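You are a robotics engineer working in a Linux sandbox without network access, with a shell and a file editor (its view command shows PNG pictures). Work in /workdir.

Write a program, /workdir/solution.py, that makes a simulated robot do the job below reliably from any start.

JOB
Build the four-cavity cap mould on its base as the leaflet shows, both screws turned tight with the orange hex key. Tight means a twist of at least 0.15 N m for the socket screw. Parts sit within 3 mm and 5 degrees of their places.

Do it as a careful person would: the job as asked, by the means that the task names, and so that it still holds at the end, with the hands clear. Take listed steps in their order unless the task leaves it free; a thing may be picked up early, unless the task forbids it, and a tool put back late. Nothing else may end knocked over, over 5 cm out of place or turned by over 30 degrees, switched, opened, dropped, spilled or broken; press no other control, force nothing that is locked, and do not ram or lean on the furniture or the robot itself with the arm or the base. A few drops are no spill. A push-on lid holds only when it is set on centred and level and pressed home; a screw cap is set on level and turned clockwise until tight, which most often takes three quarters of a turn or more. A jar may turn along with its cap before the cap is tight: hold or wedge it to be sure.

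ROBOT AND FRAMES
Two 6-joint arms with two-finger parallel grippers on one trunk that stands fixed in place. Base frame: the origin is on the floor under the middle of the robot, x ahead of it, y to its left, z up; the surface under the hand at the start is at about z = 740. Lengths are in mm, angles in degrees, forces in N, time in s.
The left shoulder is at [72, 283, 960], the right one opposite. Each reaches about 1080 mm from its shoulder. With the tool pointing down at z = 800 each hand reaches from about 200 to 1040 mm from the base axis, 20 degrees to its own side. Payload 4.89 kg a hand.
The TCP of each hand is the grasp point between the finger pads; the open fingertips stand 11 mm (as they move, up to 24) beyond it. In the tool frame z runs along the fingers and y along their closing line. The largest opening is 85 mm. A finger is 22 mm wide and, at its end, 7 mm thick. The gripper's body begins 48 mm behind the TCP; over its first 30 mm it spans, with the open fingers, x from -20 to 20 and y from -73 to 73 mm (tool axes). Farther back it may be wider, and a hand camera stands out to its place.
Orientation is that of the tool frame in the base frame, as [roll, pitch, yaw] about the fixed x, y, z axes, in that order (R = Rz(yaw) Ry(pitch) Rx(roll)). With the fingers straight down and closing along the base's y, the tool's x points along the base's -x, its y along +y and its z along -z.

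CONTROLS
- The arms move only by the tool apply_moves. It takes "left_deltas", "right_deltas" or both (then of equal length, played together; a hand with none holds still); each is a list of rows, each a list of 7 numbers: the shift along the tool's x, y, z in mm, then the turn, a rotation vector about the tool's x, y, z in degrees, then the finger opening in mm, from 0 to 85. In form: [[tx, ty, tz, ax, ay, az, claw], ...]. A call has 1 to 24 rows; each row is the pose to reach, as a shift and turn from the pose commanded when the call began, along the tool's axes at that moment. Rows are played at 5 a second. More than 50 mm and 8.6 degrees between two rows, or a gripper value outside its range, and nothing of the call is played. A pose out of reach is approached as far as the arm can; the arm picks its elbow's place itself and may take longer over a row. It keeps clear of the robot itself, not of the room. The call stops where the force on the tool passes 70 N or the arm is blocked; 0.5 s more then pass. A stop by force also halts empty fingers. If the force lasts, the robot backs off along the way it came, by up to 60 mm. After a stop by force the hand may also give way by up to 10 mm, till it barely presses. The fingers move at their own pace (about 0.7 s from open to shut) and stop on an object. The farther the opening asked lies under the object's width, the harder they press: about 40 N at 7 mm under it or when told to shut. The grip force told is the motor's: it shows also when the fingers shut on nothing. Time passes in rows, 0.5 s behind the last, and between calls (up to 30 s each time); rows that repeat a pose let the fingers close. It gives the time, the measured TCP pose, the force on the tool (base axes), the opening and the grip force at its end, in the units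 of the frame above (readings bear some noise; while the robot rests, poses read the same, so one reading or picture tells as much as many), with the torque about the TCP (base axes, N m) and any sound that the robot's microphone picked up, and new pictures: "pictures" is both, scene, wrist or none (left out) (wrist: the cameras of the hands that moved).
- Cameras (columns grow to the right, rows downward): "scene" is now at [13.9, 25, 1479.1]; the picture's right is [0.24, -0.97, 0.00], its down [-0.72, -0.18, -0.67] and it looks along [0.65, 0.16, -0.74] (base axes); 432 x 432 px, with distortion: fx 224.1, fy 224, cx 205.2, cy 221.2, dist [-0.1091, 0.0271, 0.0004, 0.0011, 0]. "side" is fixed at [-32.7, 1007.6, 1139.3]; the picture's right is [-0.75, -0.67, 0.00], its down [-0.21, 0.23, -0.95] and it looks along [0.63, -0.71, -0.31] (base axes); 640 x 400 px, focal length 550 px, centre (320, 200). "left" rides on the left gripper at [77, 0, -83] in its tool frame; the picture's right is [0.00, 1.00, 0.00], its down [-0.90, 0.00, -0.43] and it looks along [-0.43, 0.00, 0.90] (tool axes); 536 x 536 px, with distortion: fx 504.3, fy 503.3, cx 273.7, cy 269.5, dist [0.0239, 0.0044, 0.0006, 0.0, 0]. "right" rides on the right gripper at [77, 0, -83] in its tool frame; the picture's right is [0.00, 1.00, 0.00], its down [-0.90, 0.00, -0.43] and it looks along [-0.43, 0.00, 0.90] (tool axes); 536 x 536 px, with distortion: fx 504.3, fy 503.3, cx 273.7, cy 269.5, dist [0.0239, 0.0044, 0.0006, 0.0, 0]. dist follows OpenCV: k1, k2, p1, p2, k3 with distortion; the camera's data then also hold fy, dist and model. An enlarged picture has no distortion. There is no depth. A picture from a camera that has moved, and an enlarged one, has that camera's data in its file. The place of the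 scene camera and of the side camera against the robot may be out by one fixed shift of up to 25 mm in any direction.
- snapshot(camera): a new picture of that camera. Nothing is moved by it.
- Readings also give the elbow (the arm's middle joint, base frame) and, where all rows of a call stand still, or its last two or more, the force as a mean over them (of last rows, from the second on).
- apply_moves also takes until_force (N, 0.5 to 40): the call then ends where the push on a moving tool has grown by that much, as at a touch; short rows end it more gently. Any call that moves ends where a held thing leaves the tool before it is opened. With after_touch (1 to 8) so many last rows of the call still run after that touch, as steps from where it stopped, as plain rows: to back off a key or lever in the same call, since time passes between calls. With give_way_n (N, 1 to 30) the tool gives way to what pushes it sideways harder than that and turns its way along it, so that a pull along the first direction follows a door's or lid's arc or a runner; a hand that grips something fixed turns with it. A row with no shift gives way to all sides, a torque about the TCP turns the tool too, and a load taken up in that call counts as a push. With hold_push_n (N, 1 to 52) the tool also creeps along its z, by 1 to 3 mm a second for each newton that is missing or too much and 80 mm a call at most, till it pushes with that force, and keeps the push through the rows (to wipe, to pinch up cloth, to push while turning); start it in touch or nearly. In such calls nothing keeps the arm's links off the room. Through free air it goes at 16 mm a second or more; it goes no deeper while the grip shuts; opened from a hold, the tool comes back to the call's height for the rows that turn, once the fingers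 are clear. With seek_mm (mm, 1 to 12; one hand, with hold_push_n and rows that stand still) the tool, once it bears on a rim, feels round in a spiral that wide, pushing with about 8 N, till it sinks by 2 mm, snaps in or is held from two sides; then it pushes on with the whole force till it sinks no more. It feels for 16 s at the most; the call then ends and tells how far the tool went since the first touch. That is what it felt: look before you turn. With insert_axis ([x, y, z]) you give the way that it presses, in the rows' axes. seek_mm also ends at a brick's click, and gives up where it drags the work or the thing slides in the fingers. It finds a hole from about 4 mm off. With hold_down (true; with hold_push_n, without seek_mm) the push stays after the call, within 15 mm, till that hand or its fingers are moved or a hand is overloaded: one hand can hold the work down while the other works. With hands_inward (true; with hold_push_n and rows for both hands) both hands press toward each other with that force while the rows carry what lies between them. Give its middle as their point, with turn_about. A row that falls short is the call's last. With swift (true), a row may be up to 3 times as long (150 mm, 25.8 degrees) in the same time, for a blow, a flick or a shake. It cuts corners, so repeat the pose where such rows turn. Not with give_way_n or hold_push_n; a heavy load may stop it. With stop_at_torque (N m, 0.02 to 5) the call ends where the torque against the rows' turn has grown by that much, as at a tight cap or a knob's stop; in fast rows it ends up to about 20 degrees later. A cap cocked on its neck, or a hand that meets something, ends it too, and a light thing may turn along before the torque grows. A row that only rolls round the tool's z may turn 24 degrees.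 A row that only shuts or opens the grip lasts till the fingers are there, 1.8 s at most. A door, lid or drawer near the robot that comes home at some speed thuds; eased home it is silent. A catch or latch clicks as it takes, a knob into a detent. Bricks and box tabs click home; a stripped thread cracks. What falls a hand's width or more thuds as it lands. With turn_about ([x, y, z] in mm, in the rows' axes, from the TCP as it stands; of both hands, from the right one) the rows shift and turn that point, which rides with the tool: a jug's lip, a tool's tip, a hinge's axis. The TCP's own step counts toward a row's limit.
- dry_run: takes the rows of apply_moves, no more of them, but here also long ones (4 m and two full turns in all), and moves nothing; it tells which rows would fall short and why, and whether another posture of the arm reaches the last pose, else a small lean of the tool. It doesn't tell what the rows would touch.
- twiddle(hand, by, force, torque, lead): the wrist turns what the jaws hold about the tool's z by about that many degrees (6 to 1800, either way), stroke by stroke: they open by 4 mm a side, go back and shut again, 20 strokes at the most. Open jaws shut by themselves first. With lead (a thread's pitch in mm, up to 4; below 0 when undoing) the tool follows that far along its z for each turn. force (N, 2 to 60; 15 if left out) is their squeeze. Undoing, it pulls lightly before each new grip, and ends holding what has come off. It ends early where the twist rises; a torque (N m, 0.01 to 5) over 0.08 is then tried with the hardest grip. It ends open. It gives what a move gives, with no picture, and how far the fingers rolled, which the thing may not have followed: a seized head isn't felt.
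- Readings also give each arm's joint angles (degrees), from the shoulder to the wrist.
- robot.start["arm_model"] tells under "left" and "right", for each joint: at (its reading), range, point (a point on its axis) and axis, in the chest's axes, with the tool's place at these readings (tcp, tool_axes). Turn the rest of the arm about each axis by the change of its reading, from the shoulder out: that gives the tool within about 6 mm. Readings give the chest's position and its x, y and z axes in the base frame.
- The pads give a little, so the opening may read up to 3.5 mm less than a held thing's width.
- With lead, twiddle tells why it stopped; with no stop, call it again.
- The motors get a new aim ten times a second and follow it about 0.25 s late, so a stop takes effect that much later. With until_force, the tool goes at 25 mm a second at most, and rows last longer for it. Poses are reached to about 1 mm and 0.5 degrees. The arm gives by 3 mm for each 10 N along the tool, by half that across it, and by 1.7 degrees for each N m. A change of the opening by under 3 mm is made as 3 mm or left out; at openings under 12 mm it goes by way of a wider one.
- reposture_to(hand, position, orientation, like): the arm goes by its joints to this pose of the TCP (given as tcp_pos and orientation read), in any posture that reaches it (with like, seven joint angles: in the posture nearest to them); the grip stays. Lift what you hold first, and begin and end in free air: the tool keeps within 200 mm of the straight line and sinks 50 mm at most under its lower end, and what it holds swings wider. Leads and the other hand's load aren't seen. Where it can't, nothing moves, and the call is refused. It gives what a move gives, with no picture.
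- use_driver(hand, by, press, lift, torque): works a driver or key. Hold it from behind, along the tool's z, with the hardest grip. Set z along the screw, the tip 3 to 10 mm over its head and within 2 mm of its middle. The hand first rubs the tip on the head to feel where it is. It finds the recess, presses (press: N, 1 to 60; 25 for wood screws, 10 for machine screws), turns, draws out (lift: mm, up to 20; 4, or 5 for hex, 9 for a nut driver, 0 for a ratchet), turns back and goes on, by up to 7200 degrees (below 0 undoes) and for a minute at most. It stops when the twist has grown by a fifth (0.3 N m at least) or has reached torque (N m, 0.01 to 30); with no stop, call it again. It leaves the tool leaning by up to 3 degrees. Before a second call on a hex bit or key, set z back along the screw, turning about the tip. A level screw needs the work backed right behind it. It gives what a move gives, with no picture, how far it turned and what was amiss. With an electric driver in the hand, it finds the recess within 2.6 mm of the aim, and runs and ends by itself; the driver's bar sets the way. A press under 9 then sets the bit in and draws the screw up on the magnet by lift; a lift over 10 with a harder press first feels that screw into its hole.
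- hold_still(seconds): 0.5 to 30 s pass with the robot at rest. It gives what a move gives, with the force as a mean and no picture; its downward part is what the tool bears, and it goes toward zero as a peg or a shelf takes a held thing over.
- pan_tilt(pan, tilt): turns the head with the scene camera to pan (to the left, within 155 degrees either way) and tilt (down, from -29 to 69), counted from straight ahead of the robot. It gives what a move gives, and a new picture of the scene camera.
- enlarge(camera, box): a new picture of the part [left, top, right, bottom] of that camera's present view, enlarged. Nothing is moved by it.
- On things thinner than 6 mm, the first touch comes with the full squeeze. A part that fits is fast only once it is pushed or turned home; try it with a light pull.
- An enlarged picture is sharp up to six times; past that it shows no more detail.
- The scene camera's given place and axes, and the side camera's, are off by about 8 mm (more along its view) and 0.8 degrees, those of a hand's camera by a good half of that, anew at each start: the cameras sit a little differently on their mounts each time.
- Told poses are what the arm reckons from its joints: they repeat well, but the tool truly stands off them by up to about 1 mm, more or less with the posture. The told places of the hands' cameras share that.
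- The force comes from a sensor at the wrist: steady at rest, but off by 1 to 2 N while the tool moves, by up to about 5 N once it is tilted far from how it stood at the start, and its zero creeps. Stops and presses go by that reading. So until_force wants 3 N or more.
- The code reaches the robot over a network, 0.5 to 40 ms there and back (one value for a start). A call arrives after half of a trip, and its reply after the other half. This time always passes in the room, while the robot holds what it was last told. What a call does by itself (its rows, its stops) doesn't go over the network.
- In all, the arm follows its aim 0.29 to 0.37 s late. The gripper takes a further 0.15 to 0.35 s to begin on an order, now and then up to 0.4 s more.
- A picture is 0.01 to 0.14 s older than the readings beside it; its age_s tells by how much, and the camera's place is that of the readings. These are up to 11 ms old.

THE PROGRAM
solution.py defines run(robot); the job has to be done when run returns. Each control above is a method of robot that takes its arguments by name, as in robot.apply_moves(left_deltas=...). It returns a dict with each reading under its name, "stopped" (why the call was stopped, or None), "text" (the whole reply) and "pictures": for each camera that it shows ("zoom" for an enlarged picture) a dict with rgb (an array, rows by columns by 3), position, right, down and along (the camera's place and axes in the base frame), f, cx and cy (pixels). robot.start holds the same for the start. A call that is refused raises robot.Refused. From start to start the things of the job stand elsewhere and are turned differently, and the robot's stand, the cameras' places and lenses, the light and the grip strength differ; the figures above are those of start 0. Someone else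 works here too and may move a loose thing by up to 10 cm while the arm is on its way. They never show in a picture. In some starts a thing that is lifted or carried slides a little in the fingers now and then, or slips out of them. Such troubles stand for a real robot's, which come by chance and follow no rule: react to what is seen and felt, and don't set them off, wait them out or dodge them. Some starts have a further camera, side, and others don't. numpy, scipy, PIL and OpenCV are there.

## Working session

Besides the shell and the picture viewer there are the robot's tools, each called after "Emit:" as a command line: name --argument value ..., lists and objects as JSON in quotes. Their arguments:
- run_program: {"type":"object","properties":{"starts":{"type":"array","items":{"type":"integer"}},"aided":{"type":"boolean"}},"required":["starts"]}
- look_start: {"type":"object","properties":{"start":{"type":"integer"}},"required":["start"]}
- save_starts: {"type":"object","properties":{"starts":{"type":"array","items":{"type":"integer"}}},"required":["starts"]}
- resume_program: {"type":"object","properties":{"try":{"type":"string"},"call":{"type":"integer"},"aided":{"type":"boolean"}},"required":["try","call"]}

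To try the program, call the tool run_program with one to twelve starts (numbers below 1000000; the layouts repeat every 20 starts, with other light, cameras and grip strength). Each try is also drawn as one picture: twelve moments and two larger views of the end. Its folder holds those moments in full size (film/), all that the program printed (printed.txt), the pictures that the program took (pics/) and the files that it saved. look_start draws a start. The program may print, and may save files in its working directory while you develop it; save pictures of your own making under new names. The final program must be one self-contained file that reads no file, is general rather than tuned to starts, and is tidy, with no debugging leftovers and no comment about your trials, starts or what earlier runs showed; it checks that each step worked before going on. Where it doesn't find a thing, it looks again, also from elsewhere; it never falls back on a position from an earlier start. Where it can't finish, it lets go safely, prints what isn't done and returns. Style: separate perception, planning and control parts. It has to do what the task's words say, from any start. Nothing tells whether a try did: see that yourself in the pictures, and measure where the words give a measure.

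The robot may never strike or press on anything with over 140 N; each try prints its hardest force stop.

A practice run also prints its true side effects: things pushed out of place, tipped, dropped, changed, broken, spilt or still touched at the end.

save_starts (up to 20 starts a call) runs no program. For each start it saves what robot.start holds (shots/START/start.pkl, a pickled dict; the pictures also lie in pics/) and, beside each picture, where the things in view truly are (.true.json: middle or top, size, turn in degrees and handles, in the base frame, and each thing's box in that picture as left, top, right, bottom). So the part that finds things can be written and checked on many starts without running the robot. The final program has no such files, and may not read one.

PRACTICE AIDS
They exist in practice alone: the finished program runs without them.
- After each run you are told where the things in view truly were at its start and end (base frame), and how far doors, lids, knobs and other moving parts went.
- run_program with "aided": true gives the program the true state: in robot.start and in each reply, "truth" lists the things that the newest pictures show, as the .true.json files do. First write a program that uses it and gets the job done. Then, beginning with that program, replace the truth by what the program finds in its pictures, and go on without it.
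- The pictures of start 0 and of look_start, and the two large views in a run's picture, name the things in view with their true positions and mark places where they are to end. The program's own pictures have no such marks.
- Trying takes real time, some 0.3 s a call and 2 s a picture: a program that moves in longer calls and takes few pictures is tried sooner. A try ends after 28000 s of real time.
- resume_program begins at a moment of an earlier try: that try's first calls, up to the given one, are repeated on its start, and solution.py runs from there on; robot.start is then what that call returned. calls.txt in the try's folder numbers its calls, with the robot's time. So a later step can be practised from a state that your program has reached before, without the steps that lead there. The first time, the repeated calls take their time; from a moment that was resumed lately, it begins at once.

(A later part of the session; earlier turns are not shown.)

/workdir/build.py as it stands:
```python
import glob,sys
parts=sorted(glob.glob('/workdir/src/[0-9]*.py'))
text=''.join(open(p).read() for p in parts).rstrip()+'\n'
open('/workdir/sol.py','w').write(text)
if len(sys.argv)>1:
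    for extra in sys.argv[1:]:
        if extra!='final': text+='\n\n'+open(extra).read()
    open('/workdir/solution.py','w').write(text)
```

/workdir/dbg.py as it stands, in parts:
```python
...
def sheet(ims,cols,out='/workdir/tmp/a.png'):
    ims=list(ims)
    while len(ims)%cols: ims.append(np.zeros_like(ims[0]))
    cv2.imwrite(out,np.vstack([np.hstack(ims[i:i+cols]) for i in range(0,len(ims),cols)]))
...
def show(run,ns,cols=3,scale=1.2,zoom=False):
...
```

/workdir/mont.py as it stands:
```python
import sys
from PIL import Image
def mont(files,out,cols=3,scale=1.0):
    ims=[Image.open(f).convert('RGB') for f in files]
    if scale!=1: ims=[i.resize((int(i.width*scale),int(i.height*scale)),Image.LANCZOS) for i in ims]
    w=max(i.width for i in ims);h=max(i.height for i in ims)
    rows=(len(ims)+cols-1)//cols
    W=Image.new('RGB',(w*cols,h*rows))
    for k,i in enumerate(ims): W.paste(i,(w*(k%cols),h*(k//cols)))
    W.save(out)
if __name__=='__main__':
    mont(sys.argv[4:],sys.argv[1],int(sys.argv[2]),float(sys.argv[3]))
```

```bash
cd /workdir && sed -n '/#6/,$p' runs/020_start28/log.txt | cut -c1-170 | head -50; echo; sed -n '/#6/,$p' runs/020_start22/log.txt | cut -c1-170 | head -30; echo; sed -n '/#8/,$p' runs/020_start1/log.txt | cut -c1-170 | head -60
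```

```text
#6 fit the socket screw call 118 t 259.3 left
   120 refit socket screw 0.81/85 [-0.55  0.39  0.    0.    0.    0.  ]
   127 hold socket screw 0.53/88 [-0.43  0.19  0.2   0.28 -0.38  0.  ] 0.56/88 [-2.18 -0.09  2.43 -0.21  0.94  0.  ]
   127 refit mould base 0.78/349 [-0.98 -0.46  0.    0.    0.    0.09]
   127 trim core retainer plate 0.80/133 [ 0.85  0.15  0.    0.    0.   -0.05]
   130 touch -0.60
   133 refit mould base 0.84/407 [-0.11  0.13  0.    0.    0.    0.07]
   133 trim core retainer plate 0.87/132 [ 0.15 -0.02  0.    0.    0.   -0.05]
   133 trim socket screw 0.63/70 [-0.62 -0.64 -0.01  0.    0.    0.  ]
#7 fit the socket screw call 133 t 283.5 left
   136 refit socket screw 0.76/88 [ 0.07  0.87 -0.01  0.    0.    0.  ]
the fingers did not close on the socket screw; trying again
#7 fit the socket screw call 140 t 301.4 left
   142 refit socket screw 0.19/88 [-7.48 -0.97  1.58  0.    0.    0.  ]
   147 refit socket screw 0.32/83 [ 7.57  0.64 -0.01  0.    0.    0.  ]
   151 refit socket screw 0.35/83 [ 6.8  -0.83 -0.03  0.    0.    0.  ]
   175 refit socket screw 0.31/83 [ 8.88 -0.14  0.02  0.    0.    0.  ]
the socket screw does not stay in its place; trying again
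#7 fit the socket screw call 197 t 411.6 left
   199 refit socket screw 0.31/83 [ 9.18 -0.49 -0.03  0.    0.    0.  ]
   223 refit socket screw 0.30/83 [ 8.77 -0.41  0.    0.    0.    0.  ]
   247 refit socket screw 0.30/83 [12.32 -0.21  0.    0.    0.    0.  ]
   271 refit socket screw 0.31/83 [12.23 -0.55 -0.02  0.    0.    0.  ]
the socket screw does not stay in its place; trying again
#7 fit the socket screw call 293 t 605.4 left
   295 refit socket screw 0.30/83 [12.32 -0.42 -0.02  0.    0.    0.  ]
   319 refit socket screw 0.32/83 [12.19 -0.72  0.02  0.    0.    0.  ]
   343 refit socket screw 0.30/83 [ 8.63 -0.72 -0.02  0.    0.    0.  ]
   367 refit socket screw 0.29/83 [12.15 -0.23  0.04  0.    0.    0.  ]
Stopped: the socket screw does not stay in its place. Not done: fit the socket screw, tighten a screw, tighten a screw, put the key back, fit the guide pillar, fit the gu

#6 fit the socket screw call 130 t 291.5 left
   135 refit socket screw 0.78/83 [-0.2   1.33 -0.01  0.    0.    0.  ]
   142 hold socket screw 0.58/87 [-0.61  0.01  0.11 -0.36  0.05  0.  ] 0.63/87 [-1.84  0.15  1.71 -0.24  1.26  0.  ]
   142 refit mould base 0.78/292 [-0.77  0.1   0.    0.    0.    0.04]
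   142 trim core retainer plate 0.74/117 [ 0.9  -0.06  0.    0.    0.   -0.02]
   145 touch -0.21
   148 refit mould base 0.87/367 [ 0.16 -0.1   0.    0.    0.   -0.05]
   148 trim core retainer plate 0.82/120 [ 0.19  0.01  0.    0.    0.   -0.04]
   148 trim socket screw 0.54/70 [-0.14  0.03  0.    0.    0.    0.  ]
#7 fit the socket screw call 148 t 326.7 left
there is no clear way; trying again
#7 fit the socket screw call 148 t 326.7 left
there is no clear way; trying again
#7 fit the socket screw call 148 t 326.7 left
there is no clear way; trying again
#7 fit the socket screw call 148 t 326.7 left
Stopped: there is no clear way. Not done: fit the socket screw, tighten a screw, tighten a screw, put the key back, fit the guide pillar, fit the guide pillar, fit the st

#8 tighten a screw call 152 t 332.6 left
   154 refit holder 0.77/390 [ 0.51 -0.81  0.    0.    0.   -0.05]
   154 trim hex key 0.94/57 [-0.86 -0.41 -0.05 -0.13  0.45 -0.01]
   161 hold hex key 0.81/72 [-0.59  0.03  0.16  0.51 -0.61 -0.28] 0.81/55 [-1.94  0.07  2.72  0.18 -3.83 -0.15]
   161 refit mould base 0.71/761 [-0.4  -0.25  0.    0.    0.    0.08]
   161 trim core retainer plate 0.69/270 [ 0.07  0.31  0.    0.    0.   -0.17]
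   163 key touch -4.23
   165 stroke 5.32 False [-0.4 -1.2  7.6] [-0.22  0.17  0.02]
   170 key touch -0.74
   172 stroke 6.14 False [-0.3 -2.2  8.1] [-0.38  0.01  0.03]
   177 key touch -6.24
   179 stroke 7.34 False [1.2 0.1 6.6] [-0.2  -0.05  0.02]
   184 key touch -7.13
   186 stroke 8.30 False [-1.4 -0.3 10. ] [-0.25  0.02  0.03]
   191 key touch -8.33
   193 stroke 9.29 False [ 0.2 -0.7  7.2] [-0.3   0.07  0.06]
   198 key touch -9.34
   ! 199 left joints allow a turn about the tool's z of: [300.0, -40.0] | stopped in row 4 (left hand): the torque grew by the amount asked; the commanded pose is now the
   199 stroke 9.24 True [0.5 0.7 0.9] [-0.02  0.07  0.  ]
#9 tighten a screw call 200 t 469.1 left
   203 hold hex key 0.83/70 [-0.19  0.1   1.07 -0.3  -0.34  0.09] 0.85/51 [-1.29 -0.12  3.39 -0.1  -1.37  0.01]
   203 refit mould base 0.73/817 [ 0.    0.09  0.    0.    0.   -0.02]
   203 trim core retainer plate 0.65/241 [ 0.66 -0.22  0.    0.    0.    0.17]
   205 key touch -0.51
   207 stroke 6.56 False [ 0.3 -1.8  5.6] [-0.33 -0.17  0.03]
   212 key touch -2.48
   214 stroke 7.60 False [-2.7 -2.8  6.2] [-0.42  0.2   0.02]
   219 key touch -7.59
   221 stroke 8.70 False [-0.9 -1.9  5.5] [-0.52  0.13  0.03]
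   226 key touch -8.68
   228 stroke 9.68 False [-2.3 -2.3  5.6] [-0.45  0.26  0.03]
   233 key touch -9.69
   ! 235 left joints allow a turn about the tool's z of: [30.0, -310.0] | stopped in row 18 (left hand): the torque grew by the amount asked; the commanded pose is now th
   235 stroke 10.81 True [0.1 0.7 0.2] [-0.06 -0.02  0.01]
#10 put the key back call 236 t 573.7 left
   239 hold hex key 0.86/69 [-0.75 -0.03  0.42 -0.09 -0.69  0.1 ] 0.82/72 [-0.18  0.04 -1.03 -0.06 -0.79  0.19]
   239 refit holder 0.83/333 [-0.13 -0.72 -0.01  0.    0.    0.02]
   242 touch -1.94
the hex key stopped -1.9 mm from its level; trying again
#10 put the key back call 243 t 586.8 left
   246 hold hex key 0.83/72 [-0.15 -0.05  0.28 -0.03  0.02  0.07] 0.84/51 [-1.29 -0.2   2.27 -0.23 -2.42  0.05]
   246 refit holder 0.83/334 [ 0.79  0.23  0.02  0.    0.   -0.16]
   249 touch 26.74
   250 seek -2.32 [-0.55  0.15]
the hex key stopped -2.3 mm from its level; trying again
#10 put the key back call 251 t 599.6 left
   254 hold hex key 0.82/72 [ 0.01  0.02 -0.04  0.13 -0.1   0.11] 0.85/51 [-1.09 -0.15  1.98 -0.26 -1.9   0.06]
   254 refit holder 0.82/334 [ 0.   -0.91  0.    0.    0.    0.  ]
   257 touch -2.43
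the hex key stopped -2.4 mm from its level; trying again
#10 put the key back call 258 t 609.5 left
   261 hold hex key 0.82/72 [ 0.02  0.01 -0.03 -0.03  0.02  0.02] 0.87/51 [-1.27 -0.18  2.2  -0.21 -2.74 -0.05]
   261 refit holder 0.83/334 [ 1.31  0.07  0.03  0.01  0.   -0.37]
   264 touch -2.25
Stopped: the hex key stopped -2.3 mm from its level. Not done: put the key back, fit the guide pillar, fit the guide pillar, fit the stripper plate, fit the stripper ring
```

```bash
cd /workdir && python3 build.py && python3 -c "
from dbg import *
ims=show('020_start27',[177,207,215],0,1.0)+show('020_start27',[177,207,215],0,1.0,zoom=True)
print([i.shape for i in ims])
sheet([cv2.resize(i,(536,536)) for i in ims],3)
"
```

```text
[(536, 536, 3), (536, 536, 3), (536, 536, 3), (536, 536, 3), (536, 536, 3), (536, 536, 3)]
```

View /workdir/tmp/a.png

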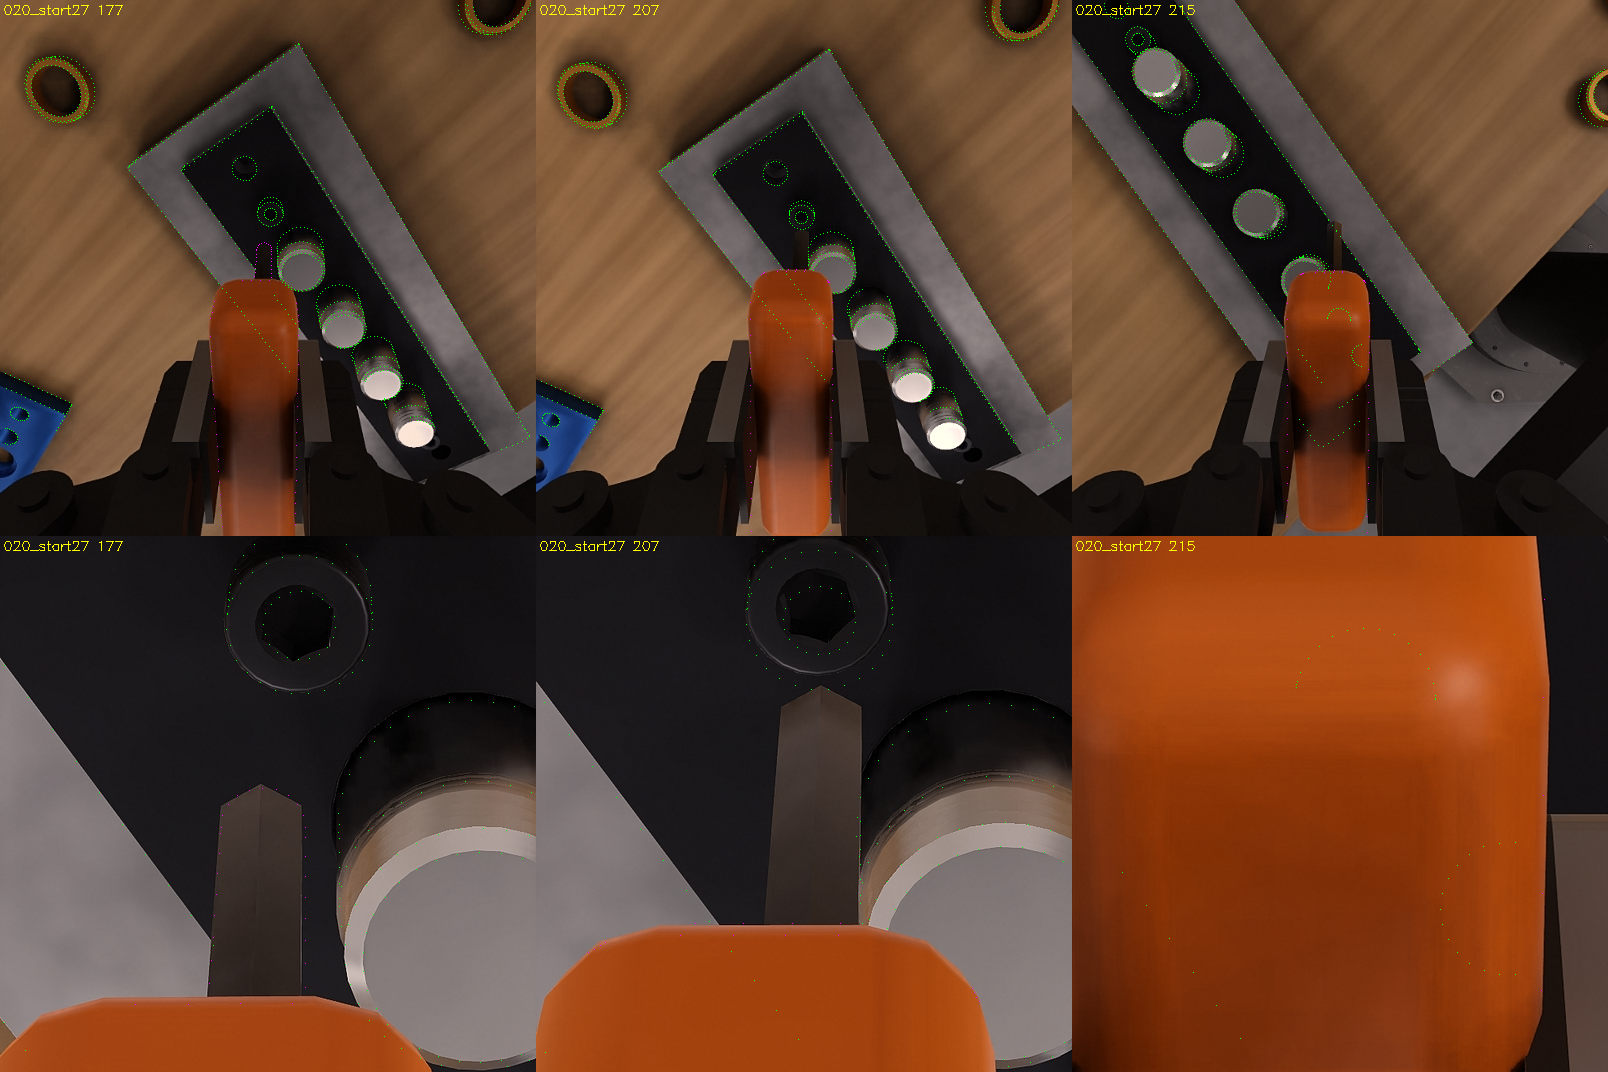

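```bash
cd /workdir && sed -n '134,146p' runs/020_start28/calls.txt | cut -c1-200; python3 -c "
from dbg import *
ims=show('020_start28',[136,142,147],0,1.0)
sheet(ims,3)
"
```

```text
134 291.8 s apply_moves
135 294.2 s apply_moves
136 294.2 s snapshot
137 297.4 s apply_moves
138 298.8 s apply_moves
139 300.0 s apply_moves
140 301.4 s apply_moves
141 305.9 s apply_moves
142 305.9 s snapshot
143 310.8 s apply_moves
144 311.6 s apply_moves
145 311.6 s snapshot
146 316.7 s apply_moves
```

View /workdir/tmp/a.png

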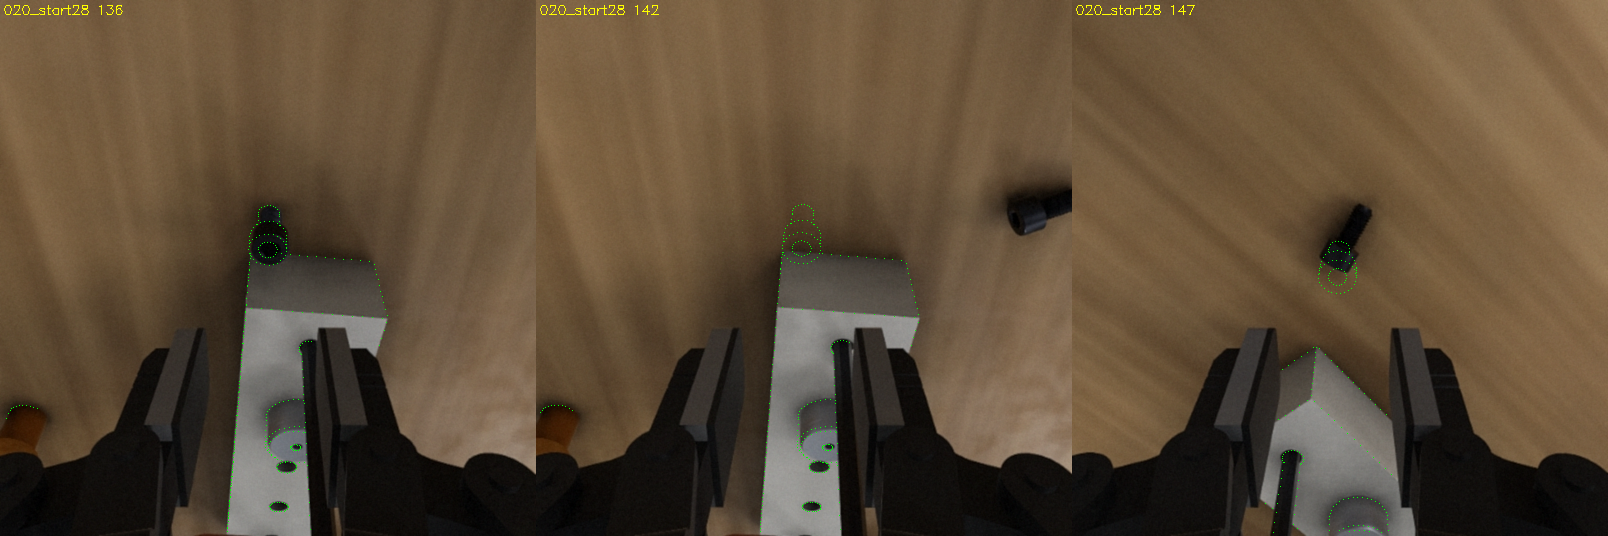

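```bash
cd /workdir && cat > solution.py <<'E'
def run(robot):
    r=robot.snapshot(camera='right'); print(r['right_tcp_pos'],r['right_orientation'],r['left_tcp_pos'],r['left_orientation'])
    robot.snapshot(camera='left')
    robot.hold_still(seconds=1.5)
    robot.snapshot(camera='right');robot.snapshot(camera='left')
E
```

```text
(no output)
```

Emit:
resume_program --try "020_start28" --call 137

```text
start 28: the program crashed; ended at 297 s after 1 calls; force stops 0; side effects: none; picture: runs/021_start28/film.png
truly, at the start (base frame, mm): mould base middle [459.0, 278.0, 752.0], turned -89.0 degrees; core retainer plate middle [253.0, 723.0, 746.0], turned -99.0 degrees; stripper plate middle [395.0, 613.0, 746.0], turned -93.0 degrees; cavity plate middle [566.0, 677.0, 753.0], turned 60.0 degrees; core middle [553.0, 373.0, 764.0], turned 136.0 degrees; stripper ring middle [340.0, 393.0, 746.0], turned -83.0 degrees; core middle [306.0, 160.0, 764.0], turned 0.0 degrees; stripper ring middle [335.0, 2.0, 746.0], turned -71.0 degrees; core middle [389.0, 81.0, 764.0], turned 14.0 degrees; stripper ring middle [225.0, 136.0, 746.0], turned -177.0 degrees; core middle [251.0, -153.0, 764.0], turned 178.0 degrees; stripper ring middle [296.0, 71.0, 746.0], turned 176.0 degrees; guide pillar middle [518.0, 82.0, 783.0], turned -96.0 degrees; guide bush middle [641.0, -24.0, 756.0], turned 156.0 degrees; guide pillar middle [514.0, 42.0, 783.0], turned -96.0 degrees; guide bush middle [259.0, -9.0, 756.0], turned -74.0 degrees
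truly, at the end (base frame, mm): mould base middle [459.0, 278.0, 752.0], turned -89.0 degrees; core retainer plate middle [459.0, 278.0, 771.0], turned -89.0 degrees; stripper plate middle [395.0, 613.0, 746.0], turned -93.0 degrees; cavity plate middle [566.0, 677.0, 753.0], turned 60.0 degrees; core middle [460.0, 215.0, 783.0], turned 47.0 degrees; stripper ring middle [340.0, 393.0, 746.0], turned -83.0 degrees; core middle [459.0, 299.0, 783.0], turned -59.0 degrees; stripper ring middle [335.0, 2.0, 746.0], turned -71.0 degrees; core middle [459.0, 257.0, 783.0], turned -44.0 degrees; stripper ring middle [225.0, 136.0, 746.0], turned -177.0 degrees; core middle [458.0, 341.0, 783.0], turned -32.0 degrees; stripper ring middle [296.0, 71.0, 746.0], turned 176.0 degrees; guide pillar middle [518.0, 82.0, 783.0], turned -96.0 degrees; guide bush middle [641.0, -24.0, 756.0], turned 156.0 degrees; guide pillar middle [514.0, 42.0, 783.0], turned -96.0 degrees; guide bush middle [259.0, -9.0, 756.0], turned -74.0 degrees
Traceback (most recent call last):
  File "solution.py", line 2, in run
    r=robot.snapshot(camera='right'); print(r['right_tcp_pos'],r['right_orientation'],r['left_tcp_pos'],r['left_orientation'])
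                                            ~^^^^^^^^^^^^^^^^^
KeyError: 'right_tcp_pos'
```

```bash
cd /workdir && cat > solution.py <<'E'
def run(robot):
    r=robot.start; print(r['right_tcp_pos'],r['right_orientation'],r['left_tcp_pos'],r['left_orientation'])
    robot.snapshot(camera='left')
    robot.hold_still(seconds=1.5)
    robot.snapshot(camera='left')
E
ls runs/021_start28/pics
```

```text
164_right.json
164_right.png
```

Emit:
resume_program --try "020_start28" --call 137

```text
start 28: the program ran to its end; ended at 299 s after 3 calls; force stops 0; side effects: none; picture: runs/022_start28/film.png
truly, at the start (base frame, mm): mould base middle [459.0, 278.0, 752.0], turned -89.0 degrees; core retainer plate middle [253.0, 723.0, 746.0], turned -99.0 degrees; stripper plate middle [395.0, 613.0, 746.0], turned -93.0 degrees; cavity plate middle [566.0, 677.0, 753.0], turned 60.0 degrees; core middle [553.0, 373.0, 764.0], turned 136.0 degrees; stripper ring middle [340.0, 393.0, 746.0], turned -83.0 degrees; core middle [306.0, 160.0, 764.0], turned 0.0 degrees; stripper ring middle [335.0, 2.0, 746.0], turned -71.0 degrees; core middle [389.0, 81.0, 764.0], turned 14.0 degrees; stripper ring middle [225.0, 136.0, 746.0], turned -177.0 degrees; core middle [251.0, -153.0, 764.0], turned 178.0 degrees; stripper ring middle [296.0, 71.0, 746.0], turned 176.0 degrees; guide pillar middle [518.0, 82.0, 783.0], turned -96.0 degrees; guide bush middle [641.0, -24.0, 756.0], turned 156.0 degrees; guide pillar middle [514.0, 42.0, 783.0], turned -96.0 degrees; guide bush middle [259.0, -9.0, 756.0], turned -74.0 degrees
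truly, at the end (base frame, mm): mould base middle [459.0, 278.0, 752.0], turned -89.0 degrees; core retainer plate middle [459.0, 278.0, 771.0], turned -89.0 degrees; stripper plate middle [395.0, 613.0, 746.0], turned -93.0 degrees; cavity plate middle [566.0, 677.0, 753.0], turned 60.0 degrees; core middle [460.0, 215.0, 783.0], turned 47.0 degrees; stripper ring middle [340.0, 393.0, 746.0], turned -83.0 degrees; core middle [459.0, 299.0, 783.0], turned -59.0 degrees; stripper ring middle [335.0, 2.0, 746.0], turned -71.0 degrees; core middle [459.0, 257.0, 783.0], turned -44.0 degrees; stripper ring middle [225.0, 136.0, 746.0], turned -177.0 degrees; core middle [458.0, 341.0, 783.0], turned -32.0 degrees; stripper ring middle [296.0, 71.0, 746.0], turned 176.0 degrees; guide pillar middle [518.0, 82.0, 783.0], turned -96.0 degrees; guide bush middle [641.0, -24.0, 756.0], turned 156.0 degrees; guide pillar middle [514.0, 42.0, 783.0], turned -96.0 degrees; guide bush middle [259.0, -9.0, 756.0], turned -74.0 degrees
[247.4, -773.8, 1070.1] [179.9, 0.0, 98.3] [513.9, -152.3, 795.7] [-180.0, 11.9, -90.1]
```

```bash
cd /workdir && ls runs/022_start28/pics && python3 mont.py tmp/a.png 2 0.7 runs/022_start28/pics/*left.png
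```

```text
165_left.json
165_left.png
167_left.json
167_left.png
```

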